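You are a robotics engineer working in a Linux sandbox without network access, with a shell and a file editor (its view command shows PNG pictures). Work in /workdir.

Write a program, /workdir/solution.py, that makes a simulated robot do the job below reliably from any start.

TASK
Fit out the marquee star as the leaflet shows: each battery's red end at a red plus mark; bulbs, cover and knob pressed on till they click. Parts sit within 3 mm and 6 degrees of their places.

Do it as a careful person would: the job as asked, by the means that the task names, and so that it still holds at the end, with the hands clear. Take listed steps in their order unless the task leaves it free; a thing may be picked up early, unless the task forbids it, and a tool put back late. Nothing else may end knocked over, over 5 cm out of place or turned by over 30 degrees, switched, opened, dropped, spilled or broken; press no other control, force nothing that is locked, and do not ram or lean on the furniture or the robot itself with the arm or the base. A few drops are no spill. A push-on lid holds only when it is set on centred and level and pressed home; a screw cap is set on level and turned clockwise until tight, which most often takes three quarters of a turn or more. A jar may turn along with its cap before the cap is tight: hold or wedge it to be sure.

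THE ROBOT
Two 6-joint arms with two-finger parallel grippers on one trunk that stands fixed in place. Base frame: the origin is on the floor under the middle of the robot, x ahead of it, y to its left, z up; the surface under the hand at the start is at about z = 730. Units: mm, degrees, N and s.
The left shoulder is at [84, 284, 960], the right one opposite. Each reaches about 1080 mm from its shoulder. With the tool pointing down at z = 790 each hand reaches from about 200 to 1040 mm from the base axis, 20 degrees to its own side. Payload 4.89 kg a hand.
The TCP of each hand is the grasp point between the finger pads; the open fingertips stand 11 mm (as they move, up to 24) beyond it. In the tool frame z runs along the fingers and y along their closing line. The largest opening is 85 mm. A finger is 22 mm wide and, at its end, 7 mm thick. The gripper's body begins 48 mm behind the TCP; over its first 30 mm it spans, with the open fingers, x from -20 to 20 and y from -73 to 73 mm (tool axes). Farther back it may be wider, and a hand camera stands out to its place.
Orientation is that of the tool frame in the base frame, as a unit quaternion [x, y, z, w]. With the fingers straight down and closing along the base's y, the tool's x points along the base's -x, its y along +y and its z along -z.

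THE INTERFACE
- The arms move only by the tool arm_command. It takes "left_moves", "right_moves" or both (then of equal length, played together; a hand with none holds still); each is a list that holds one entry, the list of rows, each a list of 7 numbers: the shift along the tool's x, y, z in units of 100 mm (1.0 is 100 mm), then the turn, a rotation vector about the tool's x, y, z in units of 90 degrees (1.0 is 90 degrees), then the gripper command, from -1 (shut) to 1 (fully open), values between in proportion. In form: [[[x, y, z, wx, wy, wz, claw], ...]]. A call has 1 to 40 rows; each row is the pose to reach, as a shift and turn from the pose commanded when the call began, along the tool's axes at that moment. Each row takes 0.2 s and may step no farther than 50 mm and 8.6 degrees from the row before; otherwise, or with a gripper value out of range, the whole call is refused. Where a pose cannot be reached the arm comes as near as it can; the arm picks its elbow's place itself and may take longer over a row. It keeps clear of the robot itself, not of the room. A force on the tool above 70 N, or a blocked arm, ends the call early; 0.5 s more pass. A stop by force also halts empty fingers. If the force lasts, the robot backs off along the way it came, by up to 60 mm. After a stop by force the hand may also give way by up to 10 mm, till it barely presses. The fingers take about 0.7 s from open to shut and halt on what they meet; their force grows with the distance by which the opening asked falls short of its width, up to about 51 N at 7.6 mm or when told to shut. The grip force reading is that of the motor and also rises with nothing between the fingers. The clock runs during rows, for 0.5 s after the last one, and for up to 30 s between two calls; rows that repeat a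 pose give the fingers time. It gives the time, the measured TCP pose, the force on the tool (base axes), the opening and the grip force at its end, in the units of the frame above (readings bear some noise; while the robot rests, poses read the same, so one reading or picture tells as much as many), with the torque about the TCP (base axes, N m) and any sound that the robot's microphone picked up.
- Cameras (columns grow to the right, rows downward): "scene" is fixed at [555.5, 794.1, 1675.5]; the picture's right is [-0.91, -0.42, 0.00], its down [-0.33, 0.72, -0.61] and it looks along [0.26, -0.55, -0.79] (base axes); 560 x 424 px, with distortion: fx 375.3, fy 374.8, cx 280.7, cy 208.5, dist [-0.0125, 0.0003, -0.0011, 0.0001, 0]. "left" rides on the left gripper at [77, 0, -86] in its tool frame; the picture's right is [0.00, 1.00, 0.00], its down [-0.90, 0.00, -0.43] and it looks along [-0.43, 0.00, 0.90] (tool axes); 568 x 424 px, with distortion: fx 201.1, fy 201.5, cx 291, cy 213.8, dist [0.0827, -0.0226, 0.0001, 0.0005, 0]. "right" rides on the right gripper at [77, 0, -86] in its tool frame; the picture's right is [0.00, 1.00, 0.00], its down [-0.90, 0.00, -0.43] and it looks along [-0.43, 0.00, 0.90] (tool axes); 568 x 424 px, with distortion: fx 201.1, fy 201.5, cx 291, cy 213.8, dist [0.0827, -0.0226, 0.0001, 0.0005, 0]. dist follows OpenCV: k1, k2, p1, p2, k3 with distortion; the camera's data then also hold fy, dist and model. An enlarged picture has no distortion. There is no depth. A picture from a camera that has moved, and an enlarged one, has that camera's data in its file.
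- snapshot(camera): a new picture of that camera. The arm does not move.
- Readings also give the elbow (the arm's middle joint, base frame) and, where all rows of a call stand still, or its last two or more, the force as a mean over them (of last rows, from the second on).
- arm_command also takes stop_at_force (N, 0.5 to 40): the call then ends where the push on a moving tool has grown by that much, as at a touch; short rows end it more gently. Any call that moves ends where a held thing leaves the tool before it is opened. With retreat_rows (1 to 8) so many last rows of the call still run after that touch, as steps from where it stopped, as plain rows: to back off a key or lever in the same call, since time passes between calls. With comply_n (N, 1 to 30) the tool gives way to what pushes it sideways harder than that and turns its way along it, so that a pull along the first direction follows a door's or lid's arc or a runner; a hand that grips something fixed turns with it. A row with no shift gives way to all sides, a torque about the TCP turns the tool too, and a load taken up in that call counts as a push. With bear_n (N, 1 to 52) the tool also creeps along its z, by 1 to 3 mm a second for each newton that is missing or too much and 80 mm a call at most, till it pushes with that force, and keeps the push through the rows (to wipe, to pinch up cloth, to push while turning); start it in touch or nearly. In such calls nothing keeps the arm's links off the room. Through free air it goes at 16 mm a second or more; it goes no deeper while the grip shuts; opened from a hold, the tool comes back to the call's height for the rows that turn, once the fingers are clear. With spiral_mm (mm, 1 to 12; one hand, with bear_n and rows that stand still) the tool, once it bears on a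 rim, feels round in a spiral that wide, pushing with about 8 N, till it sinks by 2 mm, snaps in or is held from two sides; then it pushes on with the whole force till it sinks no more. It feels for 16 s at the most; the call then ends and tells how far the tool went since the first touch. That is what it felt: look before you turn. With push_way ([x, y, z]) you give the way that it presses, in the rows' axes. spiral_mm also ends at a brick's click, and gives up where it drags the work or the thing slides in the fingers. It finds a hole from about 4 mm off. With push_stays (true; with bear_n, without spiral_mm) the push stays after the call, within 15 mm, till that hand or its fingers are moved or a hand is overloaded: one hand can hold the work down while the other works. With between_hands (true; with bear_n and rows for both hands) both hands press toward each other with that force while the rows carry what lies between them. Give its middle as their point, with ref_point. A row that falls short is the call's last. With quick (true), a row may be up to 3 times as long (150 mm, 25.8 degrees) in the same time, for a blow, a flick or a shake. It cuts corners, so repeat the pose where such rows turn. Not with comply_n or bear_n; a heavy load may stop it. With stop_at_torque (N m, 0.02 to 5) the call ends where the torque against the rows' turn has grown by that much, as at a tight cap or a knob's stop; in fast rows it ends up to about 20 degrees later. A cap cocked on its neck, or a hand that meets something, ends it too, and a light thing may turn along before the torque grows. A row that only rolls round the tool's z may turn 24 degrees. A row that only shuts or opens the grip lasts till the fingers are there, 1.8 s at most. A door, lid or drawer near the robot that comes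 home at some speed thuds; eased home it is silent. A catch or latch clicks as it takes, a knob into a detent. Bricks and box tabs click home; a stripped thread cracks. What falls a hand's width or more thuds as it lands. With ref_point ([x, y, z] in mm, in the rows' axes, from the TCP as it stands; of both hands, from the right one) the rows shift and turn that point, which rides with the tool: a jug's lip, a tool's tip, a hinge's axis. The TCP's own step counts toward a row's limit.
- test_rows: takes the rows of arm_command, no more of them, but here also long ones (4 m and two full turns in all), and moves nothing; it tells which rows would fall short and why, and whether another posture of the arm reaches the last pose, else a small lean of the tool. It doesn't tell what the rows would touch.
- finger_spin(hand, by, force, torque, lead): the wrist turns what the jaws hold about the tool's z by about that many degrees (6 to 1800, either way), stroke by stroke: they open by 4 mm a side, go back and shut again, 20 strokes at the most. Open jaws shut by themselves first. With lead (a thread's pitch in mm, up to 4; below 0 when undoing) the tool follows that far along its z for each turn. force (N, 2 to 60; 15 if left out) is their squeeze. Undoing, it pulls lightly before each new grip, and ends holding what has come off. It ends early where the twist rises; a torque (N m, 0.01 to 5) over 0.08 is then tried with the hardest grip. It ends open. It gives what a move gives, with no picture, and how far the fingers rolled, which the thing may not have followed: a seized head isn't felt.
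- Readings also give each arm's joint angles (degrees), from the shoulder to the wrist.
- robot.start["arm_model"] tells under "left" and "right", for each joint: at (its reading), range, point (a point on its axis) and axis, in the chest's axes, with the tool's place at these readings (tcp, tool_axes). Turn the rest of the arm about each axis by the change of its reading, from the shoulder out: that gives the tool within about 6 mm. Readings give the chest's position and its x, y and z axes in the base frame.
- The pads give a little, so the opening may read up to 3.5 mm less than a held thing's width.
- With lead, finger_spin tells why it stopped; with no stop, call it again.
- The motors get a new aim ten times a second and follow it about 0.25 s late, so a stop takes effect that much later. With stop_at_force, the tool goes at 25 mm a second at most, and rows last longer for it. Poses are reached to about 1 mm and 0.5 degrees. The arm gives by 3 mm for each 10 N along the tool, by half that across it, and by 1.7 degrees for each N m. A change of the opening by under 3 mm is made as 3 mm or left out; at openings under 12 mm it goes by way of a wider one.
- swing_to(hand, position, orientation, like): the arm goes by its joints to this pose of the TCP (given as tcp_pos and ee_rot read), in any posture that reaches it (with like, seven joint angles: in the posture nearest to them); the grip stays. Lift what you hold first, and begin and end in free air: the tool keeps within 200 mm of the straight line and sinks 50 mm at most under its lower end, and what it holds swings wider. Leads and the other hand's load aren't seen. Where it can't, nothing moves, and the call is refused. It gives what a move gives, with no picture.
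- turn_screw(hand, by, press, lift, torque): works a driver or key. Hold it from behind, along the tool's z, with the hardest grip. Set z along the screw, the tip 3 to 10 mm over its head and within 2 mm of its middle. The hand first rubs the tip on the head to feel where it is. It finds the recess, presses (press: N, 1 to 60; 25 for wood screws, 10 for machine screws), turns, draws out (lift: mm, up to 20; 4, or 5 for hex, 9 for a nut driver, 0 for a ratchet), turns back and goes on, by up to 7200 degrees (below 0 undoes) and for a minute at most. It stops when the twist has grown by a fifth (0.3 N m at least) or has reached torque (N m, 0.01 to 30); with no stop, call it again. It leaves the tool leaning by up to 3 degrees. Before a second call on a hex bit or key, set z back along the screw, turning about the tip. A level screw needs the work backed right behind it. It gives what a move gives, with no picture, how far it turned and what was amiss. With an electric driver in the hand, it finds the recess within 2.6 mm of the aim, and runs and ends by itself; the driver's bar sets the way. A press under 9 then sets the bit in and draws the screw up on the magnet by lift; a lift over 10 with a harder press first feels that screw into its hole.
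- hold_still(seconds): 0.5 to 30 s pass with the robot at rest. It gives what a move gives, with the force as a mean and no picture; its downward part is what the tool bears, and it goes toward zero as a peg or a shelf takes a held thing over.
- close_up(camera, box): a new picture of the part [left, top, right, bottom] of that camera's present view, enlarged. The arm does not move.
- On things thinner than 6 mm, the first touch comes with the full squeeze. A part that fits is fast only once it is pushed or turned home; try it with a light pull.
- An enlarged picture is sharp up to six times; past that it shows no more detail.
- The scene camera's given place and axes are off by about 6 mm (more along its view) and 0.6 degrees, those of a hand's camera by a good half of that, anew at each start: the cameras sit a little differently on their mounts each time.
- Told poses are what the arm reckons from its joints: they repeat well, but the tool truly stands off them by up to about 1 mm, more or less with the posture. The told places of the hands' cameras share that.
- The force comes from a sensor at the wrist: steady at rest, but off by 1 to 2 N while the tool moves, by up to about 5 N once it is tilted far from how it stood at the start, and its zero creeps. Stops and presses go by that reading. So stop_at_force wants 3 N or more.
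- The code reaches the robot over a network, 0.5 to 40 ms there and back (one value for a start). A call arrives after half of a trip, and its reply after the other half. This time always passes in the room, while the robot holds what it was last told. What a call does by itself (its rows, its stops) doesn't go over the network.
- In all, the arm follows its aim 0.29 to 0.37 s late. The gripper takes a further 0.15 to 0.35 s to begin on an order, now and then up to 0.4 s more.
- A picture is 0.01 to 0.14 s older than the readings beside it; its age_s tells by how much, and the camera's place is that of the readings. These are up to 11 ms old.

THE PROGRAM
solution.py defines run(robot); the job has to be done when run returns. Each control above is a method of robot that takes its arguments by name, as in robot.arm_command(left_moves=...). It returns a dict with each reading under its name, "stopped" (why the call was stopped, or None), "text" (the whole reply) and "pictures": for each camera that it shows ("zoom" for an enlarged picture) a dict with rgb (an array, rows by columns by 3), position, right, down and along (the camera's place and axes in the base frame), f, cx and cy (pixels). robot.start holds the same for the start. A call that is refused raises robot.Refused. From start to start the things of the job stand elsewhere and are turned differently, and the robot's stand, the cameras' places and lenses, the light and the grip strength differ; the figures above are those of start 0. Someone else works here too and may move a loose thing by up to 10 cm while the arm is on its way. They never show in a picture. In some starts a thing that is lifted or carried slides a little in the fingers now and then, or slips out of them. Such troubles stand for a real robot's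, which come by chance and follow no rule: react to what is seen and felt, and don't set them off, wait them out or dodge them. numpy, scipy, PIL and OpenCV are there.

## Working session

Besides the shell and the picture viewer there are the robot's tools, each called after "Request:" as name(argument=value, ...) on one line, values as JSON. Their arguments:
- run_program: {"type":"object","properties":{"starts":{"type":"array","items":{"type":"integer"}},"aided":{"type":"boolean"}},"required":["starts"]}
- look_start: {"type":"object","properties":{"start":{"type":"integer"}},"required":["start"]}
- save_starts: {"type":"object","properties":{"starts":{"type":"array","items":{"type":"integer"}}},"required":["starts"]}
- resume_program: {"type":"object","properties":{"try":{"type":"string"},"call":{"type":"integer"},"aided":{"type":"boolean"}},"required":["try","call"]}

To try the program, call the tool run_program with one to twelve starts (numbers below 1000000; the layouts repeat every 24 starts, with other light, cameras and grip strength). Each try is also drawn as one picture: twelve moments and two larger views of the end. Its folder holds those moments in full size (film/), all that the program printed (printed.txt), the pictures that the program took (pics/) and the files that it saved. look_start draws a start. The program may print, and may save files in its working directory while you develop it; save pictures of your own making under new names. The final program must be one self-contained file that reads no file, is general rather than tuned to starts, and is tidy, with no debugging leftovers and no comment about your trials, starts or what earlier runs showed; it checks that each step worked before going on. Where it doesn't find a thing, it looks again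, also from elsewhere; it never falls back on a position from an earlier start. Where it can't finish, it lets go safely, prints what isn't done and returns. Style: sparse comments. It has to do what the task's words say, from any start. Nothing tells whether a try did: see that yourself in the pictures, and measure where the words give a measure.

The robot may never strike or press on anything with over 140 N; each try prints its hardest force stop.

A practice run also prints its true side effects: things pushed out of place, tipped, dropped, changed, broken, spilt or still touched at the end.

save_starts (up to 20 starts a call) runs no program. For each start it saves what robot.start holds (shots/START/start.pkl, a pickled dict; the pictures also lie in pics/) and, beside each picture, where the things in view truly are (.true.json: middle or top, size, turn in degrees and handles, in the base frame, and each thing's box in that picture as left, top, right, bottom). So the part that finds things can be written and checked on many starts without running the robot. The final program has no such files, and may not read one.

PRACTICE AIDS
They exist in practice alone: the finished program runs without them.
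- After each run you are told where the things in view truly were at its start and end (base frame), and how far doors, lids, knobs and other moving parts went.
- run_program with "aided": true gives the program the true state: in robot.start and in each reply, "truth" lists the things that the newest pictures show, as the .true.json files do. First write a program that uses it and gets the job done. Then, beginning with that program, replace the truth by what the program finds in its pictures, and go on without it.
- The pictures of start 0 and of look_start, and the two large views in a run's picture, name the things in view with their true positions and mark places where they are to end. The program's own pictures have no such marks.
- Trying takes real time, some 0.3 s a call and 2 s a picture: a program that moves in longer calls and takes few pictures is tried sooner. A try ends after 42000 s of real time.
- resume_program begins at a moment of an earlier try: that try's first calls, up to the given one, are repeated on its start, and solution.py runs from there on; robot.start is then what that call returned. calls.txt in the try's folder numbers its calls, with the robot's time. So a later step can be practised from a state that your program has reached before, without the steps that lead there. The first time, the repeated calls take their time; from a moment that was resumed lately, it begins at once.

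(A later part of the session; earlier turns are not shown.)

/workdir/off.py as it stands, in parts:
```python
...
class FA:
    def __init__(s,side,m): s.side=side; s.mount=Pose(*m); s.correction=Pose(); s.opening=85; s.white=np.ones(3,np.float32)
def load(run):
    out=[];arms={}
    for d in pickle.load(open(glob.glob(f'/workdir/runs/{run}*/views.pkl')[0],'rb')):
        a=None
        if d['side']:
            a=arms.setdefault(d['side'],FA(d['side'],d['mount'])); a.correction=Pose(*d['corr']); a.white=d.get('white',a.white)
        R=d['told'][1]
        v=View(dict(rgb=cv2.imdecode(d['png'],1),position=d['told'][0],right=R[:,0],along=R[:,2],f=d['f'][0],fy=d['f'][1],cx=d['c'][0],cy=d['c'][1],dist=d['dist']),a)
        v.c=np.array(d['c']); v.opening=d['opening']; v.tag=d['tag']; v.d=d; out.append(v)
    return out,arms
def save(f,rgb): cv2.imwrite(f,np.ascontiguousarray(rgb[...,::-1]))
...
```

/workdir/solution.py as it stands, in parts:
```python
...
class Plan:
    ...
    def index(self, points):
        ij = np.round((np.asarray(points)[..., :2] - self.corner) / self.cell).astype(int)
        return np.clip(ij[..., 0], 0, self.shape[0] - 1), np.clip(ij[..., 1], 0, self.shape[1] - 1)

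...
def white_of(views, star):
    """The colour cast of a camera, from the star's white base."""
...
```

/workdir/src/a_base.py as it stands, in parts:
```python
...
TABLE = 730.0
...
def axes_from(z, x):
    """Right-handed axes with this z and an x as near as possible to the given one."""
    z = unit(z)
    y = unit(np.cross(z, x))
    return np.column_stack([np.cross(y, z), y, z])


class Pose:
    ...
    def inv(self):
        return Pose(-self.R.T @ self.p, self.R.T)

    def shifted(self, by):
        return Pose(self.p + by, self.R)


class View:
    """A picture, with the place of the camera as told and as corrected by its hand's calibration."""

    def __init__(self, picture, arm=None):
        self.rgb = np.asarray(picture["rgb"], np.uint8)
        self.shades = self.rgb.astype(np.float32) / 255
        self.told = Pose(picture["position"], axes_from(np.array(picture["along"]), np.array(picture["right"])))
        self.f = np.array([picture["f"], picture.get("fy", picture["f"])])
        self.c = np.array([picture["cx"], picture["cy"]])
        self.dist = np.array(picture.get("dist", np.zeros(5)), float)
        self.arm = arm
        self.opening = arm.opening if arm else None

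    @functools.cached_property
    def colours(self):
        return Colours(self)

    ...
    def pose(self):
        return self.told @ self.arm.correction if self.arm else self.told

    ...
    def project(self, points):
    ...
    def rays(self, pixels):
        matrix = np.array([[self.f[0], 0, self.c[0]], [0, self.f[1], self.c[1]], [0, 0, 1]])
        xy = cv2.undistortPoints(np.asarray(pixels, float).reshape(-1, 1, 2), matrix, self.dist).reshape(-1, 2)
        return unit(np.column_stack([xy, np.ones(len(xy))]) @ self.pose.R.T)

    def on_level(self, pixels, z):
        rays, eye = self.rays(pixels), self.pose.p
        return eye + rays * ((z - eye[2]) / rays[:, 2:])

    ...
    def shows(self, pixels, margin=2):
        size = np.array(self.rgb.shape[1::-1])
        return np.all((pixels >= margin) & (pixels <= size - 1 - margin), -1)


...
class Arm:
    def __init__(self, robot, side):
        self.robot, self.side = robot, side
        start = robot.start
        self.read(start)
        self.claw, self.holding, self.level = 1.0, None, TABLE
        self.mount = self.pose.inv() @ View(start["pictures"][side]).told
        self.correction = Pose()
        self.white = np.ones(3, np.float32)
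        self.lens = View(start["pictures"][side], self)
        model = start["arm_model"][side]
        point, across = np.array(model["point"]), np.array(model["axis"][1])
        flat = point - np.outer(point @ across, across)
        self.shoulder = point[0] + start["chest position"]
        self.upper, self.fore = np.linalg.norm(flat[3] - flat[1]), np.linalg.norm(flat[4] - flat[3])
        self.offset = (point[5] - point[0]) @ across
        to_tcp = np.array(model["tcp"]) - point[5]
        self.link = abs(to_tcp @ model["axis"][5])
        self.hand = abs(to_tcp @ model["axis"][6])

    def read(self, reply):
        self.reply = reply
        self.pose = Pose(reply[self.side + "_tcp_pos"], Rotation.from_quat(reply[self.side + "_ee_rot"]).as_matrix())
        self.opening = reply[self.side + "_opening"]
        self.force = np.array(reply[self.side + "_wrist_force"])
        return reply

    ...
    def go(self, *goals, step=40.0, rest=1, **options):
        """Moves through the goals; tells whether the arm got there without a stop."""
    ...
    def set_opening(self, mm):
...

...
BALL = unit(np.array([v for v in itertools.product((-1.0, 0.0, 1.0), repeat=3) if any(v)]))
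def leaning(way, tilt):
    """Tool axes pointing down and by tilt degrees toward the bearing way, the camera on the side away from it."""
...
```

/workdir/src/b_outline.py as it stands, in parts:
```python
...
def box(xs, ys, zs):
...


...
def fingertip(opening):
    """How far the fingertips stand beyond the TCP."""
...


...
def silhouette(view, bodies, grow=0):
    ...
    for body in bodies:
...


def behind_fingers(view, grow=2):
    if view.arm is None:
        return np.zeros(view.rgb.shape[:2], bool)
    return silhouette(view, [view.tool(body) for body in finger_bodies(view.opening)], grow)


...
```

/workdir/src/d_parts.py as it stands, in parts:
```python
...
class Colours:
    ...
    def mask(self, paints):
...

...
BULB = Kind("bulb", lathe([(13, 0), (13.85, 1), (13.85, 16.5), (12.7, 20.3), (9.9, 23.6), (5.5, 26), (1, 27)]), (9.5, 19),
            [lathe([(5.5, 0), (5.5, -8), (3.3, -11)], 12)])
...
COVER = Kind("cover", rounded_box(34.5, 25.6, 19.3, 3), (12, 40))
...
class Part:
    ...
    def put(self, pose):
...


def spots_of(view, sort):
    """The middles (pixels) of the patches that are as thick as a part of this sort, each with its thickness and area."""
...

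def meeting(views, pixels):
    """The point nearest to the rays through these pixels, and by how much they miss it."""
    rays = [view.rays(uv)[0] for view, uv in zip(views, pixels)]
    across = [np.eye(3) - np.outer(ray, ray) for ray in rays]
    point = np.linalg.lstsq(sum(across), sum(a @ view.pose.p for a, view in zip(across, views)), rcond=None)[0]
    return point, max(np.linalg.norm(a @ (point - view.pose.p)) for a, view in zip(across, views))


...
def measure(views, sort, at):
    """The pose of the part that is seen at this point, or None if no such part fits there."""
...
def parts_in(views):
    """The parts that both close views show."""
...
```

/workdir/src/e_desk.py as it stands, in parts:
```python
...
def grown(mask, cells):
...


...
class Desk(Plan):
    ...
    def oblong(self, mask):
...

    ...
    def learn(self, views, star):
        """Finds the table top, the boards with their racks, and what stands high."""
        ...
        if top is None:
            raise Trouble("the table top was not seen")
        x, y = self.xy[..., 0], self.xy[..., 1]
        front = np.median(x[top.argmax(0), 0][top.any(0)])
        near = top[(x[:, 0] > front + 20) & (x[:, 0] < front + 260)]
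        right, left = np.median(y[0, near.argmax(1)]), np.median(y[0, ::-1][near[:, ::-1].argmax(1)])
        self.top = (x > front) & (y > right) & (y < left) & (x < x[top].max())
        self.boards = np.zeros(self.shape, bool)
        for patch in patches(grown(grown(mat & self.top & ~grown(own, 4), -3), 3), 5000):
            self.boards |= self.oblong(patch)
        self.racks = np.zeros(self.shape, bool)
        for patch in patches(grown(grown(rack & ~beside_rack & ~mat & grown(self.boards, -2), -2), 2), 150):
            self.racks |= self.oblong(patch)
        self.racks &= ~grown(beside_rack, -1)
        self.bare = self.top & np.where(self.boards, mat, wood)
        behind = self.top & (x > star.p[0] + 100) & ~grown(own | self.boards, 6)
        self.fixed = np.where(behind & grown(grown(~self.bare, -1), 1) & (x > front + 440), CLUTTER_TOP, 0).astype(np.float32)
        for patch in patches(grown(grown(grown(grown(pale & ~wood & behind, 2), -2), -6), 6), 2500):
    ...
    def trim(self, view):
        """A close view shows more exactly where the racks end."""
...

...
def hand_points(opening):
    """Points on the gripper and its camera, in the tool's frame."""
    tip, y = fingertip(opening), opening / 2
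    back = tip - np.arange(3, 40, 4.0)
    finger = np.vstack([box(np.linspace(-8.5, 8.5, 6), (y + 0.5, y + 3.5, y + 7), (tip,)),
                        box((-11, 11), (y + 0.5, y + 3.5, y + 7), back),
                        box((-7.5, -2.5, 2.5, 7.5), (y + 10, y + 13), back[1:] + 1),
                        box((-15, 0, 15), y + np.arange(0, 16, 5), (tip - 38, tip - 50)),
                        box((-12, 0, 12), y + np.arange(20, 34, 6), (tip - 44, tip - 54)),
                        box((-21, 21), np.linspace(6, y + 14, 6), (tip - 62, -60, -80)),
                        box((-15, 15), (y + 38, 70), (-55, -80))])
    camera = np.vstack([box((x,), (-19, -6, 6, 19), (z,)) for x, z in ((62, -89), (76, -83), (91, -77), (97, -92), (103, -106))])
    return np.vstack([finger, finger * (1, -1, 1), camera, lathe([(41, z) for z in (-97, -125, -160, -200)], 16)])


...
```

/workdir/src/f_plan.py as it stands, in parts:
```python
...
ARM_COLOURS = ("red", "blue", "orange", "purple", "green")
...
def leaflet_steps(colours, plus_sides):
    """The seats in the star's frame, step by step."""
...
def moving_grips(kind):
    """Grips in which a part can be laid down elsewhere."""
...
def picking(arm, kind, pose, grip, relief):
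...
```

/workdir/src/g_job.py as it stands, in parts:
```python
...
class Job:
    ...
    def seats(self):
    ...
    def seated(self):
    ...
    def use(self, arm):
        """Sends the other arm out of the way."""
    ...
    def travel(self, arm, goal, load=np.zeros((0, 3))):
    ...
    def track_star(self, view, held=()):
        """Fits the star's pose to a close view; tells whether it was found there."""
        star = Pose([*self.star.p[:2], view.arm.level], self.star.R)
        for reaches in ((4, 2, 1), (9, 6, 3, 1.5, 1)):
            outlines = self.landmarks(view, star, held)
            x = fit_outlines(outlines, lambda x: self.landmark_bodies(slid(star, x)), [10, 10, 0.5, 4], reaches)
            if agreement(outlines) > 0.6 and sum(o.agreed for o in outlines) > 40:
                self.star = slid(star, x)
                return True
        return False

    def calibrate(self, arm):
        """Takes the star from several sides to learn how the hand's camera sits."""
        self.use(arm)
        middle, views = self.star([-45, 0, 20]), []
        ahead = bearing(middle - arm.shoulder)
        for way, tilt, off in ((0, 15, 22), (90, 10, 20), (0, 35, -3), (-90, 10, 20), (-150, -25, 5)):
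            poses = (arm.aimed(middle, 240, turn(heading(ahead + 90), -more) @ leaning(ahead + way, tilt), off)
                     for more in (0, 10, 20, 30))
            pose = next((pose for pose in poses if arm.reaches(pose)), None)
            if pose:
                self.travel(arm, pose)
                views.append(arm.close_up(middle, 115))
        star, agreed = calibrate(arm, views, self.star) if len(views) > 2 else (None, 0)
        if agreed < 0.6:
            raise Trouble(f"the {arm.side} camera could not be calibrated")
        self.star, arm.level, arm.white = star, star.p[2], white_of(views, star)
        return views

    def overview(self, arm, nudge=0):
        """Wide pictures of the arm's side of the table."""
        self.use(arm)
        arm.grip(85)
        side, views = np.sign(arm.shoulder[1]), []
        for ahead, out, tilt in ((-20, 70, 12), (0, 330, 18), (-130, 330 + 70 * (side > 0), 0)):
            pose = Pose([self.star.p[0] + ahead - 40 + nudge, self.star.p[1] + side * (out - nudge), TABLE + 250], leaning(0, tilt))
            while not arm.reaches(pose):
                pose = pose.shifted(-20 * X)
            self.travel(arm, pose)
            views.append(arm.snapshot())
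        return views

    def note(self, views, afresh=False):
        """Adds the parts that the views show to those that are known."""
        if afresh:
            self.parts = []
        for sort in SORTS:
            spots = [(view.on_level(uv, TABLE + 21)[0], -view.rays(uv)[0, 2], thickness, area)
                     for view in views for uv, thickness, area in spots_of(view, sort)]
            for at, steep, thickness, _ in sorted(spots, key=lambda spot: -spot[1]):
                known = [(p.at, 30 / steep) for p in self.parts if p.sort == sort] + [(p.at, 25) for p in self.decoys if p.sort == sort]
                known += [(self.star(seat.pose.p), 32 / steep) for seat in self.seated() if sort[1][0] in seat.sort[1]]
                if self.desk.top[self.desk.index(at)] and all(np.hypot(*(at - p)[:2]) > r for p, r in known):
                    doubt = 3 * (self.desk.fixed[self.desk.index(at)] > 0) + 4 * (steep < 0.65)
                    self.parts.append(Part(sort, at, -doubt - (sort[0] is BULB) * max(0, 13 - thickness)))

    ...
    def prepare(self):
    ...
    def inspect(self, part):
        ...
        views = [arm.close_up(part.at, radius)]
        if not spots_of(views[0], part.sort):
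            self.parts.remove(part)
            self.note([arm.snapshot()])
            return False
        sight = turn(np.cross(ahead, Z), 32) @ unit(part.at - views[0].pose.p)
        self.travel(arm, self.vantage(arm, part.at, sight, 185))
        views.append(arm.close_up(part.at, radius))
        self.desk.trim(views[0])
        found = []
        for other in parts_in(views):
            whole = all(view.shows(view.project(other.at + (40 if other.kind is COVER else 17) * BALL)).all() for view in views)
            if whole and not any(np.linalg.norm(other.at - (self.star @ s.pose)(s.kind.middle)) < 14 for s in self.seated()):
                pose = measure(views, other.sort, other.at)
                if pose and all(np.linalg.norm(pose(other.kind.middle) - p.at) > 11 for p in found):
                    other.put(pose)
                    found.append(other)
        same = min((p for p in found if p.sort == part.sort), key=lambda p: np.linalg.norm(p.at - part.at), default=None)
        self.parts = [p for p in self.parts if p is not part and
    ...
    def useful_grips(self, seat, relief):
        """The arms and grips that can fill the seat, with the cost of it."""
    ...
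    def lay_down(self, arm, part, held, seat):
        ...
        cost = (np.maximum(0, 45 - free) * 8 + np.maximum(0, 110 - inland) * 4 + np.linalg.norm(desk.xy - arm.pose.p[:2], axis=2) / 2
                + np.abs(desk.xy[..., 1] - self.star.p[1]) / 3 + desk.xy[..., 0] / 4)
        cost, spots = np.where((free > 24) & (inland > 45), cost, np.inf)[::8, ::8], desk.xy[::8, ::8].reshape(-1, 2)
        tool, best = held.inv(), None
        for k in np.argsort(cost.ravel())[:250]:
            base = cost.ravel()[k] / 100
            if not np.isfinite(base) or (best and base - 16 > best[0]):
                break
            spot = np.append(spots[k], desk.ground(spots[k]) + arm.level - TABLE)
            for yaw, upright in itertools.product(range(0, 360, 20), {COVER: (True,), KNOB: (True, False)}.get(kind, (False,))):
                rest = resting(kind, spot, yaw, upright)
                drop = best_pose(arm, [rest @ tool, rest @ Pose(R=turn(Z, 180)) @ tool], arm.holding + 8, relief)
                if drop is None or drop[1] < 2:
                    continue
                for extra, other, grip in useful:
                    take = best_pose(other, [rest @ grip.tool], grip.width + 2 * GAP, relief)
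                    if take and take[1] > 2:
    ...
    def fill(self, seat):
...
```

View /tmp/a.png

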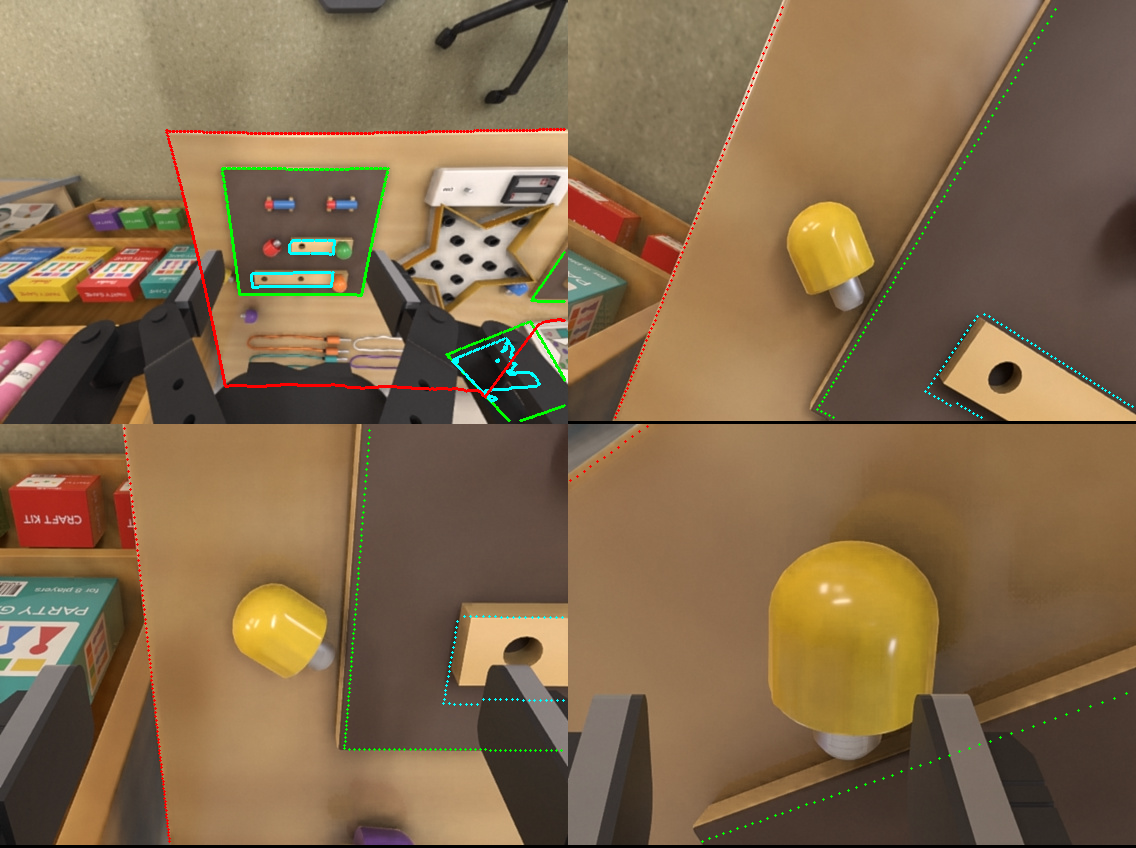

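```bash
cd /workdir && cat > /tmp/v.py <<'E'
from off import *
vs,arms=load('009')
for v in vs: v.arm.correction=Pose(*[w for w in vs if w.arm is v.arm][-1].d['corr']); v.arm.white=[w for w in vs if w.arm is v.arm][-1].d['white']
star=Pose(*vs[-1].d['star']); print(star.p)
for s in arms: print(s, arms[s].correction.p, Rotation.from_matrix(arms[s].correction.R).as_rotvec(degrees=True))
print([ (v.d['star'] and v.d['star'][0]) for v in vs])
class R: start=pickle.load(open('shots/0/start.pkl','rb'))
j=Job(R); j.star=star
j.desk.learn([v for v in vs if v.tag=='overview'],star)
j.steps=leaflet_steps(("yellow",) + 2 * ARM_COLOURS,[-1,1])
j.note([v for v in vs if v.tag=='overview'])
for p in j.parts: print(p.paints,p.at,p.rating)
part=[p for p in j.parts if p.paints==('yellow',)][0]
views=vs[17:19]
o=[p for p in parts_in(views) if p.sort==part.sort][0]
part.put(measure(views,part.sort,o.at)); print(part.at,part.pose.z)
relief=j.relief(without=part); seat=j.seats[0]
for cost,arm,grip in j.useful_grips(seat,relief):
    b=picking(arm,BULB,part.pose,grip,relief); print(arm.side,round(cost,1),b and (round(b[0],1),round(b[1],1),b[2].z))
for grip in moving_grips(BULB):
    b=picking(j.arms[1],BULB,part.pose,grip,relief); print(round(grip.cost,1),b and (round(b[0],1),round(b[1],1),b[2].z))
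h=relief.heights[0]-730
save('/tmp/a.png',cv2.applyColorMap(np.clip(h*6,0,255).astype(np.uint8)[::-1,::-1],cv2.COLORMAP_JET)[...,::-1])
E
./py /tmp/v.py | cut -c1-400
```

```text
[811.97  99.8  728.15]
left [ 1.64 -1.66 -0.46] [-0.3  -0.05 -0.03]
right [-2.51 -1.96 -0.44] [-0.21  0.12 -0.02]
[None, array([813.69,  98.04, 728.44]), array([813.69,  98.04, 728.44]), array([813.69,  98.04, 728.44]), array([813.69,  98.04, 728.44]), array([813.69,  98.04, 728.44]), array([813.19,  99.82, 729.69]), array([813.19,  99.82, 729.69]), array([813.19,  99.82, 729.69]), array([813.19,  99.82, 729.69]), array([813.19,  99.82, 729.69]), array([813.19,  99.82, 729.69]), array([813.19,  99.82, 729.69]
('yellow',) [ 851.1  -366.75  751.  ] 0
('red',) [ 786.71 -270.23  751.  ] -0.27787565905915557
('red',) [828.68 484.64 751.  ] 0
('blue',) [ 697.18 -247.95  751.  ] -2.5385793737719045
('blue',) [736.75 414.1  751.  ] 0
('blue',) [ 697.45 -140.4   751.  ] -2.5412615987446188
('blue',) [879.06 220.22 751.  ] -0.7219961102374501
('orange',) [743.57 370.55 751.  ] 0
('orange',) [ 867.56 -133.79  751.  ] 0
('orange',) [1055.23 -133.18  751.  ] -4
('purple',) [904.42 542.04 751.  ] 0
('purple',) [ 968.41 -319.59  751.  ] -0.0036473425901171197
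('green',) [ 786.98 -132.34  751.  ] 0
('green',) [734.71 617.38 751.  ] 0
('blue', 'red') [ 696.36 -243.55  751.  ] 0.0
('blue', 'red') [ 695.96 -138.02  751.  ] 0.0
('pink',) [631.18 264.02 751.  ] 0.0
('teal',) [680.79 347.74 751.  ] 0
('teal',) [ 905.38 -413.3   751.  ] -4
[ 856.48 -371.13  741.59] [-0.59 -0.81  0.02]
left 0.0 None
left 0.5 None
right 0.0 (np.float64(45.5), np.float64(-41.8), array([ 0.67,  0.51, -0.54]))
right 0.5 (np.float64(47.4), np.float64(-43.6), array([ 0.67,  0.62, -0.4 ]))
0.0 (np.float64(13.2), np.float64(-11.0), array([ 0.32, -0.26, -0.91]))
0.0 (np.float64(13.2), np.float64(-11.0), array([ 0.32, -0.26, -0.91]))
0.8 (np.float64(9.9), np.float64(-7.8), array([ 0.32, -0.26, -0.91]))
0.8 (np.float64(9.8), np.float64(-7.8), array([ 0.32, -0.26, -0.91]))
0.4 (np.float64(16.0), np.float64(-13.7), array([ 0.5 ,  0.04, -0.87]))
0.4 (np.float64(16.0), np.float64(-13.7), array([ 0.5 ,  0.04, -0.87]))
1.2 (np.float64(10.3), np.float64(-8.3), array([ 0.5 ,  0.04, -0.87]))
1.2 (np.float64(10.3), np.float64(-8.3), array([ 0.5 ,  0.04, -0.87]))
0.4 (np.float64(20.0), np.float64(-17.3), array([ 0.1 , -0.52, -0.85]))
0.4 (np.float64(19.8), np.float64(-17.3), array([ 0.1 , -0.52, -0.85]))
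1.2 (np.float64(14.5), np.float64(-12.0), array([ 0.1 , -0.52, -0.85]))
1.2 (np.float64(14.2), np.float64(-12.0), array([ 0.1 , -0.52, -0.85]))
0.7 (np.float64(22.1), np.float64(-19.5), array([ 0.6 ,  0.25, -0.76]))
0.7 (np.float64(22.1), np.float64(-19.5), array([ 0.6 ,  0.25, -0.76]))
1.5 (np.float64(14.0), np.float64(-11.7), array([ 0.6 ,  0.25, -0.76]))
1.5 (np.float64(14.0), np.float64(-11.7), array([ 0.6 ,  0.25, -0.76]))
0.7 (np.float64(24.4), np.float64(-21.3), array([-0.08, -0.67, -0.74]))
0.7 (np.float64(24.0), np.float64(-21.3), array([-0.08, -0.67, -0.74]))
1.5 (np.float64(23.2), np.float64(-20.8), array([-0.21, -0.58, -0.79]))
1.5 (np.float64(22.9), np.float64(-20.8), array([-0.21, -0.58, -0.79]))
0.5 None
0.5 None
0.5 (np.float64(45.5), np.float64(-41.8), array([ 0.67,  0.51, -0.54]))
```

View /tmp/a.png

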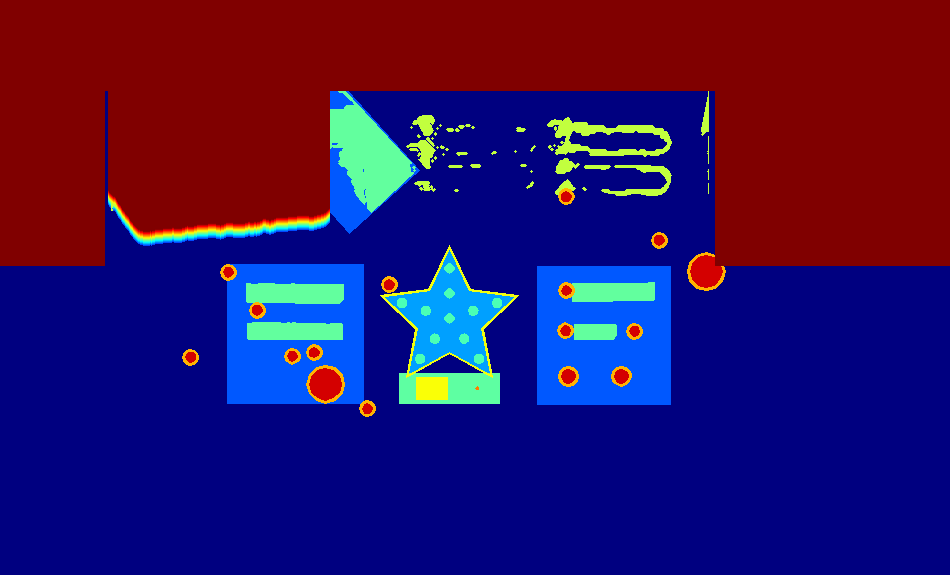

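```bash
cd /workdir && python3 - <<'E'
import re
def sub(f,a,b,n=1):
    s=open(f).read(); assert a in s,(f,a); open(f,'w').write(s.replace(a,b) if n==0 else s.replace(a,b,n))
A='src/a_base.py'
sub(A,'''        self.told = Pose(picture["position"], axes_from(np.array(picture["along"]), np.array(picture["right"])))
''','''        axes = axes_from(np.array(picture["along"]), np.array(picture["right"]))
        self.told = Pose(picture["position"] + arm.bias, axes)
''')
sub(A,'def __init__(self, picture, arm=None):','def __init__(self, picture, arm):')
sub(A,'''        self.arm = arm
        self.opening = arm.opening if arm else None
''','''        self.arm, self.opening = arm, arm.opening
''')
sub(A,'return self.told @ self.arm.correction if self.arm else self.told','return self.told @ self.arm.correction')
sub(A,'''        start = robot.start
        self.read(start)
        self.claw, self.holding, self.level = 1.0, None, TABLE
        self.mount = self.pose.inv() @ View(start["pictures"][side]).told
        self.correction = Pose()
        self.white = np.ones(3, np.float32)
        self.lens = View(start["pictures"][side], self)
''','''        self.bias, self.correction, self.white = np.zeros(3), Pose(), np.ones(3, np.float32)
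        self.claw, self.holding = 1.0, None
        start = self.read(robot.start)
        self.lens = View(start["pictures"][side], self)
        self.mount = self.pose.inv() @ self.lens.told
''')
sub(A,'''        self.pose = Pose(reply[self.side + "_tcp_pos"], Rotation.from_quat(reply[self.side + "_ee_rot"]).as_matrix())
''','''        axes = Rotation.from_quat(reply[self.side + "_ee_rot"]).as_matrix()
        self.pose = Pose(reply[self.side + "_tcp_pos"] + self.bias, axes)
''')
sub('src/b_outline.py','''    if view.arm is None:
        return np.zeros(view.rgb.shape[:2], bool)
''','')
G='src/g_job.py'
sub(G,'''        self.star, arm.level, arm.white = star, star.p[2], white_of(views, star)
        return views
''','''        if not any(other.bias.any() for other in self.arms):
            self.star = Pose([*star.p[:2], TABLE], star.R)
        arm.white, arm.bias = white_of(views, star), self.star.p - star.p
        arm.read(arm.reply)
        for view in views:
            view.told = view.told.shifted(arm.bias)
        return views
''')
sub(G,'Pose([*self.star.p[:2], view.arm.level], self.star.R)','Pose([*self.star.p[:2], TABLE], self.star.R)')
sub(G,' + arm.level - TABLE','',0)
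sub(G,'''                if self.desk.top[self.desk.index(at)] and all(np.hypot(*(at - p)[:2]) > r for p, r in known):
''','''                votes = [painted_at(view, sort, at) for view in views]
                if (self.desk.top[self.desk.index(at)] and all(np.hypot(*(at - p)[:2]) > r for p, r in known)
                        and votes.count(True) >= votes.count(False)):
''')
sub(G,'''        self.desk.trim(views[0])
''','''        self.desk.trim(views[0])
        self.parts = [p for p in self.parts if p is part or any(painted_at(view, p.sort, p.at) is not False for view in views)]
''')
sub('src/d_parts.py','''def meeting(''','''def painted_at(view, sort, at):
    """Whether the view has the sort's paint about this point; None if it does not show the point."""
    ball = at + 16 * BALL
    near = silhouette(view, [ball])
    if (at - view.pose.p) @ view.pose.z < 40 or not view.shows(view.project(ball)).all() or not view.colours.free[near].all():
        return None
    return bool(view.colours.mask(sort[1][:1])[near].mean() > 0.03)


def meeting(''')
D='src/e_desk.py'
sub(D,'''mat & self.top & ~grown(own, 4), -3), 3), 5000):
            self.boards |= self.oblong(patch)''','''mat & self.top & (x < front + 400) & ~grown(own, 4), -3), 3), 5000):
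            self.boards |= grown(self.oblong(patch), 1)''')
sub(D,'box(np.linspace(-8.5, 8.5, 6), (y + 0.5','box(np.linspace(-11, 11, 7), (y + 0.5')
sub('off.py','s.opening=85;','s.opening=85; s.bias=np.zeros(3);')
sub('off.py',"position=d['told'][0]","position=np.array(d['told'][0])")
E
cat > src/dev.py <<'E'


import pickle as _pk, traceback as _tb, sys as _sys, time as _time, io as _io, zlib as _zl, os as _os, glob as _gl
np.set_printoptions(precision=2, suppress=True, linewidth=200)
_LOG, _N, _JOB, _STATES = [], [0], [], {}
def keep(tag, v, **kw):
    _LOG.append(dict(tag=tag, png=cv2.imencode('.jpg', v.rgb, [cv2.IMWRITE_JPEG_QUALITY, 95, cv2.IMWRITE_JPEG_SAMPLING_FACTOR, cv2.IMWRITE_JPEG_SAMPLING_FACTOR_444])[1], told=(v.told.p, v.told.R), f=v.f, c=v.c, dist=v.dist, side=v.arm.side,
                     opening=v.opening, mount=(v.arm.mount.p, v.arm.mount.R), white=v.arm.white, call=_N[0], bias=v.arm.bias,
                     corr=(v.arm.correction.p, v.arm.correction.R), **kw))
    return v
class _Robot:
    def __init__(s, r): s._r, s.start, s.Refused, s.truth = r, r.start, r.Refused, r.start.get('truth')
    def __getattr__(s, n):
        def f(**kw):
            _N[0] += 1
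            out = getattr(s._r, n)(**kw)
            s.truth = out.get('truth') or s.truth
            s.t = out.get('t')
            if n == 'arm_command':
                extra = [l[:170] for l in out['text'].split('\n') if l and not l.startswith(('t:', 'left_', 'right_', 'chest', 'left joints', 'right joints', 'truth'))]
                fr = _sys._getframe(1)
                while fr.f_code.co_name in ('command', 'go', 'grip'): fr = fr.f_back
                if extra or out['stopped']: print('    [%d] t=%.0f %s %s' % (_N[0], out['t'], fr.f_code.co_name, extra))
            return out
        return f
def _wrap(name):
    old = getattr(Arm, name)
    def f(self, *a, **k):
        v = old(self, *a, **k); j = _JOB[0]
        return keep(_sys._getframe(1).f_code.co_name, v, args=a, truth=self.robot.truth, star=j.star and (j.star.p, j.star.R), done=[s.name for s in j.seated()])
    setattr(Arm, name, f)
_wrap('snapshot'); _wrap('close_up')
_G = globals()
class _P(_pk.Pickler):
    def persistent_id(s, o):
        if isinstance(o, _Robot): return 'robot'
        if isinstance(o, type) and _G.get(o.__name__) is o and o.__name__ != 'Rotation': return o.__name__
        if isinstance(o, Kind): return o.name.upper()
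def dump_job(job):
    b = _io.BytesIO(); xy, job.desk.xy = job.desk.xy, None
    for arm in job.arms: arm.reply = {k: v for k, v in arm.reply.items() if k != 'pictures'}; arm.lens.shades = None; arm.lens.rgb = arm.lens.rgb * 0
    _P(b).dump(job); job.desk.xy = xy
    return _zl.compress(b.getvalue(), 1)
def load_job(data, robot):
    class _U(_pk.Unpickler):
        def persistent_load(s, n): return robot if n == 'robot' else _G[n]
    job = _U(_io.BytesIO(_zl.decompress(data))).load(); job.desk.xy = Desk().xy
    return job
_init = Job.__init__
def _ji(self, robot):
    _JOB.append(self); _init(self, robot)
Job.__init__ = _ji
def checkpoint(self, name):
    print('== %s [call %d, view %d]' % (name, _N[0], len(_LOG))); _STATES[_N[0]] = dump_job(self)
_fill = Job.fill
def _jf(self, seat):
    checkpoint(self, seat.name); return _fill(self, seat)
Job.fill = _jf
_run = run
def run(robot):
    t = _time.time()
    r = _Robot(robot)
    try:
        if robot.start['t'] > 1:
            name, call = open('/workdir/resume.txt').read().split()
            _N[0] = int(call)
            job = load_job(_pk.load(open(_gl.glob('/workdir/runs/%s*/states.pkl' % name)[0], 'rb'))[int(call)], r)
            _JOB.append(job); job.prepare = lambda: None
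            job.work(); del job.prepare
        else: _run(r)
    except Exception: print(_tb.format_exc()[-900:])
    finally:
        print('real', round(_time.time() - t), 'cpu', round(_time.process_time()), 'views', len(_LOG), 'calls', _N[0], 'sim', r.__dict__.get('t'))
        _pk.dump(_LOG, open('views.pkl', 'wb')); _pk.dump(_STATES, open('states.pkl', 'wb'))
E
python3 - <<'E'
s=open('/workdir/src/dev.py').read()
s=s.replace("_JOB.append(job); job.prepare = lambda: None\n            job.work(); del job.prepare","_JOB.append(job); Job.prepare = lambda self: None\n            job.work()")
open('/workdir/src/dev.py','w').write(s)
E
cat > build.sh <<'E'
#!/bin/bash
cd /workdir
if [ "$1" = final ]; then cat src/[a-z]_*.py > solution.py; else cat src/[a-z]_*.py src/dev.py $1 > solution.py; fi
python3 -m py_compile solution.py
E
mkdir -p exp; cat > exp/touch.py <<'E'

def work(self):
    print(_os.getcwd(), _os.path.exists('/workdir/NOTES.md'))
    self.prepare(); checkpoint(self, 'ready')
    print([(p.paints, p.at.round()) for p in self.parts])
    for arm in self.arms[::-1]:
        self.use(arm); print(arm.side, 'bias', arm.bias, 'corr', arm.correction.p)
        for o, tilt, at in ((0, 0, (-140, -20)), (36, 0, (-140, -40 )), (0, 35, (-140, -20))):
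            arm.set_opening(o)
            R = leaning(0, tilt)
            spot = self.star([-190, 0, 0])
            pts = box((-11, 11), (0,), (fingertip(o),)) @ R.T
            goal = Pose(spot - pts[pts[:, 2].argmin()], R)
            self.travel(arm, goal.shifted(50 * Z)); arm.go(goal.shifted(8 * Z))
            arm.go(goal.shifted(-6 * Z), step=1, stop_at_force=4)
            print('  ', o, tilt, arm.opening, (arm.pose.p - goal.p), arm.force)
            arm.go(goal.shifted(40 * Z))
Job.work = work
E
./build.sh exp/touch.py
```

```text
(no output)
```

Request:
run_program(starts=[0,3,8], aided=true)

```text
start 0: the program ran to its end; ended at 124 s after 63 calls; force stops 0; side effects: none; picture: runs/010_start0/film.png
truly, at the start (base frame, mm): marquee star middle [799.0, 100.0, 747.0], turned -90.0 degrees; star battery middle [699.0, -145.0, 750.0], turned -90.0 degrees; star battery middle [699.0, -250.0, 750.0], turned -90.0 degrees; marquee bulb middle [861.0, -367.0, 744.0], turned -36.0 degrees; marquee bulb middle [831.0, 485.0, 753.0], turned -111.0 degrees; marquee bulb middle [785.0, -135.0, 758.0], turned -90.0 degrees; marquee bulb middle [906.0, 545.0, 753.0], turned -37.0 degrees; marquee bulb middle [865.0, -135.0, 758.0], turned -90.0 degrees; marquee bulb middle [740.0, 413.0, 753.0], turned -111.0 degrees; marquee bulb middle [784.0, -265.0, 753.0], turned 46.0 degrees; marquee bulb middle [741.0, 622.0, 744.0], turned 125.0 degrees; marquee bulb middle [979.0, -325.0, 744.0], turned -6.0 degrees; marquee bulb middle [740.0, 367.0, 753.0], turned 149.0 degrees; marquee bulb middle [884.0, 221.0, 744.0], turned 60.0 degrees; battery cover middle [665.0, 344.0, 748.0], turned 25.0 degrees; dimmer knob middle [627.0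, 267.0, 741.0], turned 125.0 degrees
truly, at the end (base frame, mm): marquee star middle [799.0, 100.0, 747.0], turned -90.0 degrees; star battery middle [699.0, -145.0, 750.0], turned -90.0 degrees; star battery middle [699.0, -250.0, 750.0], turned -90.0 degrees; marquee bulb middle [861.0, -367.0, 744.0], turned -36.0 degrees; marquee bulb middle [831.0, 485.0, 753.0], turned -111.0 degrees; marquee bulb middle [785.0, -135.0, 758.0], turned -90.0 degrees; marquee bulb middle [906.0, 545.0, 753.0], turned -37.0 degrees; marquee bulb middle [865.0, -135.0, 758.0], turned -90.0 degrees; marquee bulb middle [740.0, 413.0, 753.0], turned -111.0 degrees; marquee bulb middle [784.0, -265.0, 753.0], turned 46.0 degrees; marquee bulb middle [741.0, 622.0, 744.0], turned 125.0 degrees; marquee bulb middle [979.0, -325.0, 744.0], turned -6.0 degrees; marquee bulb middle [740.0, 367.0, 753.0], turned 149.0 degrees; marquee bulb middle [884.0, 221.0, 744.0], turned 60.0 degrees; battery cover middle [665.0, 344.0, 748.0], turned 25.0 degrees; dimmer knob middle [627.0, 267.0, 741.0], turned 125.0 degrees
/workdir/runs/010_start0 True
== ready [call 38, view 17]
[(('yellow',), array([ 853., -368.,  751.])), (('red',), array([ 789., -270.,  751.])), (('red',), array([828., 486., 751.])), (('blue',), array([ 699., -248.,  751.])), (('blue',), array([736., 414., 751.])), (('blue',), array([ 698., -142.,  751.])), (('blue',), array([879., 221., 751.])), (('orange',), array([744., 371., 751.])), (('orange',), array([ 870., -133.,  751.])), (('orange',), array([1056., -131.,  751.])), (('purple',), array([905., 543., 751.])), (('purple',), array([ 972., -320.,  751.])), (('green',), array([ 788., -132.,  751.])), (('green',), array([735., 618., 751.])), (('blue', 'red'), array([ 698.,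 -243.,  751.])), (('blue', 'red'), array([ 698., -137.,  751.])), (('blue', 'red'), array([876., 218., 751.])), (('pink',), array([631., 264., 751.])), (('teal',), array([681., 347., 751.])), (('teal',), array([ 909., -415.,  751.]))]
right bias [1.19 0.08 1.68] corr [-2.76 -1.49 -0.54]
    [41] t=79 work ["stopped in row 12 (right hand): the force on the tool changed by as much as was asked; the commanded pose now lies on the row's line, as far along as the tool got"]
   0 0 0.0 [ 0.33 -0.1   0.76] [0.3 0.2 0.5]
    [45] t=86 work ["stopped in row 12 (right hand): the force on the tool changed by as much as was asked; the commanded pose now lies on the row's line, as far along as the tool got"]
   36 0 35.9 [-0.07  0.2   1.01] [0.  0.4 1.4]
    [49] t=93 work ["stopped in row 10 (right hand): the force on the tool changed by as much as was asked; the commanded pose now lies on the row's line, as far along as the tool got"]
   0 35 0.0 [0.39 0.1  0.98] [0.  0.1 1.1]
left bias [0.   0.   0.25] corr [ 1.47 -1.63 -0.5 ]
    [54] t=108 work ["stopped in row 12 (left hand): the force on the tool changed by as much as was asked; the commanded pose now lies on the row's line, as far along as the tool got"]
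   0 0 0.0 [ 0.35  0.13 -0.27] [0.1 0.  1.2]
    [58] t=115 work ["stopped in row 12 (left hand): the force on the tool changed by as much as was asked; the commanded pose now lies on the row's line, as far along as the tool got"]
   36 0 35.9 [0.35 0.13 0.18] [-0.1 -0.1  0.7]
    [62] t=122 work ["stopped in row 12 (left hand): the force on the tool changed by as much as was asked; the commanded pose now lies on the row's line, as far along as the tool got"]
   0 35 0.0 [ 0.1  -0.47 -0.24] [ 0.4 -1.8  1.4]
real 113 cpu 7 views 17 calls 63 sim 123.9

start 3: the program ran to its end; ended at 119 s after 63 calls; force stops 0; side effects: none; picture: runs/010_start3/film.png
truly, at the start (base frame, mm): marquee star middle [799.0, 50.0, 747.0], turned -90.0 degrees; star battery middle [693.0, -197.0, 750.0], turned -94.0 degrees; star battery middle [686.0, -302.0, 750.0], turned -94.0 degrees; marquee bulb middle [849.0, -438.0, 744.0], turned -86.0 degrees; marquee bulb middle [749.0, 420.0, 753.0], turned -44.0 degrees; marquee bulb middle [816.0, -207.0, 753.0], turned 167.0 degrees; marquee bulb middle [613.0, 356.0, 744.0], turned -179.0 degrees; marquee bulb middle [948.0, -133.0, 744.0], turned -1.0 degrees; marquee bulb middle [736.0, 336.0, 753.0], turned -72.0 degrees; marquee bulb middle [809.0, -262.0, 753.0], turned 179.0 degrees; marquee bulb middle [839.0, 526.0, 745.0], turned -175.0 degrees; marquee bulb middle [1017.0, -360.0, 744.0], turned -46.0 degrees; marquee bulb middle [784.0, 338.0, 753.0], turned -92.0 degrees; marquee bulb middle [882.0, 228.0, 753.0], turned -144.0 degrees; battery cover middle [642.0, 276.0, 745.0], turned -105.0 degrees; dimmer knob middle [822.0, 254.0, 748.0], turned 18.0 degrees
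truly, at the end (base frame, mm): marquee star middle [799.0, 50.0, 747.0], turned -90.0 degrees; star battery middle [693.0, -197.0, 750.0], turned -94.0 degrees; star battery middle [686.0, -302.0, 750.0], turned -94.0 degrees; marquee bulb middle [849.0, -438.0, 744.0], turned -86.0 degrees; marquee bulb middle [749.0, 420.0, 753.0], turned -44.0 degrees; marquee bulb middle [816.0, -207.0, 753.0], turned 167.0 degrees; marquee bulb middle [613.0, 356.0, 744.0], turned -179.0 degrees; marquee bulb middle [948.0, -133.0, 744.0], turned -1.0 degrees; marquee bulb middle [736.0, 336.0, 753.0], turned -72.0 degrees; marquee bulb middle [809.0, -262.0, 753.0], turned 179.0 degrees; marquee bulb middle [839.0, 526.0, 745.0], turned -175.0 degrees; marquee bulb middle [1017.0, -360.0, 744.0], turned -46.0 degrees; marquee bulb middle [784.0, 338.0, 753.0], turned -92.0 degrees; marquee bulb middle [882.0, 228.0, 753.0], turned -144.0 degrees; battery cover middle [642.0, 276.0, 745.0], turned -105.0 degrees; dimmer knob middle [822.0, 254.0, 748.0], turned 18.0 degrees
/workdir/runs/010_start3 True
== ready [call 38, view 17]
[(('yellow',), array([ 848., -433.,  751.])), (('red',), array([745., 417., 751.])), (('red',), array([ 806., -257.,  751.])), (('blue',), array([ 685., -299.,  751.])), (('blue',), array([730., 334., 751.])), (('blue',), array([ 692., -193.,  751.])), (('blue',), array([881., 232., 751.])), (('orange',), array([779., 338., 751.])), (('orange',), array([ 939., -136.,  751.])), (('orange',), array([1054., -180.,  751.])), (('purple',), array([611., 360., 751.])), (('purple',), array([1006., -360.,  751.])), (('purple',), array([1123.,   94.,  751.])), (('green',), array([ 815., -200.,  751.])), (('green',), array([830., 524., 751.])), (('blue', 'red'),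 array([ 685., -294.,  751.])), (('blue', 'red'), array([ 693., -189.,  751.])), (('pink',), array([819., 255., 751.])), (('teal',), array([666., 289., 751.])), (('teal',), array([ 905., -463.,  751.]))]
right bias [-0.73  0.69  0.51] corr [ 2.51 -0.67 -3.36]
    [41] t=75 work ["stopped in row 11 (right hand): the force on the tool changed by as much as was asked; the commanded pose now lies on the row's line, as far along as the tool got"]
   0 0 0.0 [ 0.19 -0.1  -0.21] [ 0.1 -0.3  0.8]
    [45] t=82 work ["stopped in row 11 (right hand): the force on the tool changed by as much as was asked; the commanded pose now lies on the row's line, as far along as the tool got"]
   36 0 36.0 [-0.01  0.1  -0.17] [-0.3  0.3  0.4]
    [49] t=89 work ["stopped in row 12 (right hand): the force on the tool changed by as much as was asked; the commanded pose now lies on the row's line, as far along as the tool got"]
   0 35 0.0 [ 0.15  0.2  -0.39] [ 1.3 -0.1  1.4]
left bias [ 0.    0.   -0.13] corr [-0.57 -3.99 -2.  ]
    [54] t=104 work ["stopped in row 12 (left hand): the force on the tool changed by as much as was asked; the commanded pose now lies on the row's line, as far along as the tool got"]
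   0 0 0.0 [-0.17  0.21 -0.65] [0.6 0.  0.5]
    [58] t=110 work ["stopped in row 11 (left hand): the force on the tool changed by as much as was asked; the commanded pose now lies on the row's line, as far along as the tool got"]
   36 0 36.0 [-0.27  0.21 -0.3 ] [-0.1  0.5  0.6]
    [62] t=118 work ["stopped in row 13 (left hand): the force on the tool changed by as much as was asked; the commanded pose now lies on the row's line, as far along as the tool got"]
   0 35 0.0 [ 0.08 -0.29 -0.33] [-1.6  2.5  2.7]
real 160 cpu 7 views 17 calls 63 sim 118.9

start 8: the program ran to its end; ended at 136 s after 67 calls; force stops 0; side effects: none; picture: runs/010_start8/film.png
truly, at the start (base frame, mm): marquee star middle [899.0, 7.0, 747.0], turned -93.0 degrees; star battery middle [779.0, -235.0, 750.0], turned -94.0 degrees; star battery middle [773.0, -340.0, 750.0], turned -94.0 degrees; marquee bulb middle [891.0, -465.0, 744.0], turned 92.0 degrees; marquee bulb middle [936.0, 305.0, 754.0], turned -89.0 degrees; marquee bulb middle [908.0, -362.0, 753.0], turned -49.0 degrees; marquee bulb middle [977.0, 434.0, 753.0], turned -91.0 degrees; marquee bulb middle [1023.0, -158.0, 744.0], turned 66.0 degrees; marquee bulb middle [885.0, 310.0, 758.0], turned -90.0 degrees; marquee bulb middle [837.0, -370.0, 753.0], turned -150.0 degrees; marquee bulb middle [718.0, 217.0, 744.0], turned 68.0 degrees; marquee bulb middle [1084.0, -325.0, 744.0], turned -148.0 degrees; marquee bulb middle [885.0, 235.0, 758.0], turned -90.0 degrees; marquee bulb middle [1046.0, 207.0, 744.0], turned 35.0 degrees; battery cover middle [793.0, 377.0, 748.0], turned 50.0 degrees; dimmer knob middle [715.0, 279.0, 741.0], turned -97.0 degrees
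truly, at the end (base frame, mm): marquee star middle [899.0, 7.0, 747.0], turned -93.0 degrees; star battery middle [779.0, -235.0, 750.0], turned -94.0 degrees; star battery middle [773.0, -340.0, 750.0], turned -94.0 degrees; marquee bulb middle [891.0, -465.0, 744.0], turned 92.0 degrees; marquee bulb middle [936.0, 305.0, 754.0], turned -89.0 degrees; marquee bulb middle [908.0, -362.0, 753.0], turned -49.0 degrees; marquee bulb middle [977.0, 434.0, 753.0], turned -91.0 degrees; marquee bulb middle [1023.0, -158.0, 744.0], turned 66.0 degrees; marquee bulb middle [885.0, 310.0, 758.0], turned -90.0 degrees; marquee bulb middle [837.0, -370.0, 753.0], turned -150.0 degrees; marquee bulb middle [718.0, 217.0, 744.0], turned 68.0 degrees; marquee bulb middle [1084.0, -325.0, 744.0], turned -148.0 degrees; marquee bulb middle [885.0, 235.0, 758.0], turned -90.0 degrees; marquee bulb middle [1046.0, 207.0, 744.0], turned 35.0 degrees; battery cover middle [793.0, 377.0, 748.0], turned 50.0 degrees; dimmer knob middle [715.0, 279.0, 741.0], turned -97.0 degrees
/workdir/runs/010_start8 True
== ready [call 41, view 18]
[(('yellow',), array([ 886., -461.,  751.])), (('red',), array([ 835., -367.,  751.])), (('red',), array([933., 305., 751.])), (('blue',), array([ 772., -333.,  751.])), (('blue',), array([ 780., -231.,  751.])), (('blue',), array([891., 309., 751.])), (('blue',), array([1042.,  200.,  751.])), (('orange',), array([894., 234., 751.])), (('orange',), array([1014., -155.,  751.])), (('orange',), array([1157., -230.,  751.])), (('purple',), array([975., 434., 751.])), (('purple',), array([1076., -323.,  751.])), (('green',), array([724., 213., 751.])), (('green',), array([ 906., -364.,  751.])), (('blue', 'red'), array([ 772., -333.,  751.])), (('blue', 'red'),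 array([ 779., -227.,  751.])), (('pink',), array([717., 285., 751.])), (('teal',), array([792., 377., 751.])), (('teal',), array([1007., -510.,  751.]))]
right bias [ 0.    0.   -0.93] corr [-1.33  0.66  3.25]
    [45] t=89 work ["stopped in row 13 (right hand): the force on the tool changed by as much as was asked; the commanded pose now lies on the row's line, as far along as the tool got"]
   0 0 0.0 [-0.2   0.01 -0.65] [-0.1  0.4  1. ]
    [49] t=96 work ["stopped in row 13 (right hand): the force on the tool changed by as much as was asked; the commanded pose now lies on the row's line, as far along as the tool got"]
   36 0 36.0 [ 0.3   0.61 -0.3 ] [-0.4  0.4  0.5]
    [53] t=104 work ["stopped in row 13 (right hand): the force on the tool changed by as much as was asked; the commanded pose now lies on the row's line, as far along as the tool got"]
   0 35 0.0 [-0.35  0.51 -0.53] [0.  0.7 0.9]
left bias [-0.24  0.85  0.25] corr [-1.86  1.88 -5.93]
    [58] t=120 work ["stopped in row 11 (left hand): the force on the tool changed by as much as was asked; the commanded pose now lies on the row's line, as far along as the tool got"]
   0 0 0.0 [-0.04  0.25 -0.17] [-0.8  0.3  0.6]
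    [62] t=127 work ["stopped in row 13 (left hand): the force on the tool changed by as much as was asked; the commanded pose now lies on the row's line, as far along as the tool got"]
   36 0 36.0 [0.16 0.45 0.08] [-0.2  0.4  0.3]
    [66] t=134 work ["stopped in row 13 (left hand): the force on the tool changed by as much as was asked; the commanded pose now lies on the row's line, as far along as the tool got"]
   0 35 0.0 [ 0.11 -0.05 -0.24] [1.9 1.6 1. ]
real 121 cpu 7 views 18 calls 67 sim 135.5
```

```bash
cd /workdir && cat > sub.py <<'E'
def sub(f,a,b,n=1):
    f=f if '/' in f else [g for g in __import__('glob').glob('/workdir/src/*.py') if g.split('/')[-1].startswith(f+'_') or g.endswith('/'+f+'.py')][0]
    s=open(f).read(); assert a in s,(f,a); assert n==0 or s.count(a)==1,(f,a,s.count(a)); open(f,'w').write(s.replace(a,b))
E
./py - <<'E'
from sub import sub
sub('g','''            spots = [(view.on_level(uv, TABLE + 21)[0], -view.rays(uv)[0, 2], thickness, area)
                     for view in views for uv, thickness, area in spots_of(view, sort)]
            for at, steep, thickness, _ in sorted(spots, key=lambda spot: -spot[1]):''','''            spots = [(view.on_level(uv, TABLE + 21)[0], -view.rays(uv)[0, 2], thickness)
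                     for view in views for uv, thickness, _ in spots_of(view, sort)
                     if self.desk.top[self.desk.index(view.on_level(uv, TABLE + 2)[0])]]
            for at, steep, thickness in sorted(spots, key=lambda spot: -spot[1]):''')
sub('g','''                if (self.desk.top[self.desk.index(at)] and all(np.hypot(*(at - p)[:2]) > r for p, r in known)
                        and votes.count(True) >= votes.count(False)):
''','''                if all(np.hypot(*(at - p)[:2]) > r for p, r in known) and votes.count(True) >= votes.count(False):
''')
E
cat > exp/a.py <<'E'

def work(self):
    self.parts = [p for p in self.parts if not (p.kind is COVER and p.at[1] < -400)]
    for seat in self.seats[:3]: self.fill(seat)
Job.work = work
E
./build.sh exp/a.py; echo "010_start0 38" > resume.txt
```

```text
(no output)
```

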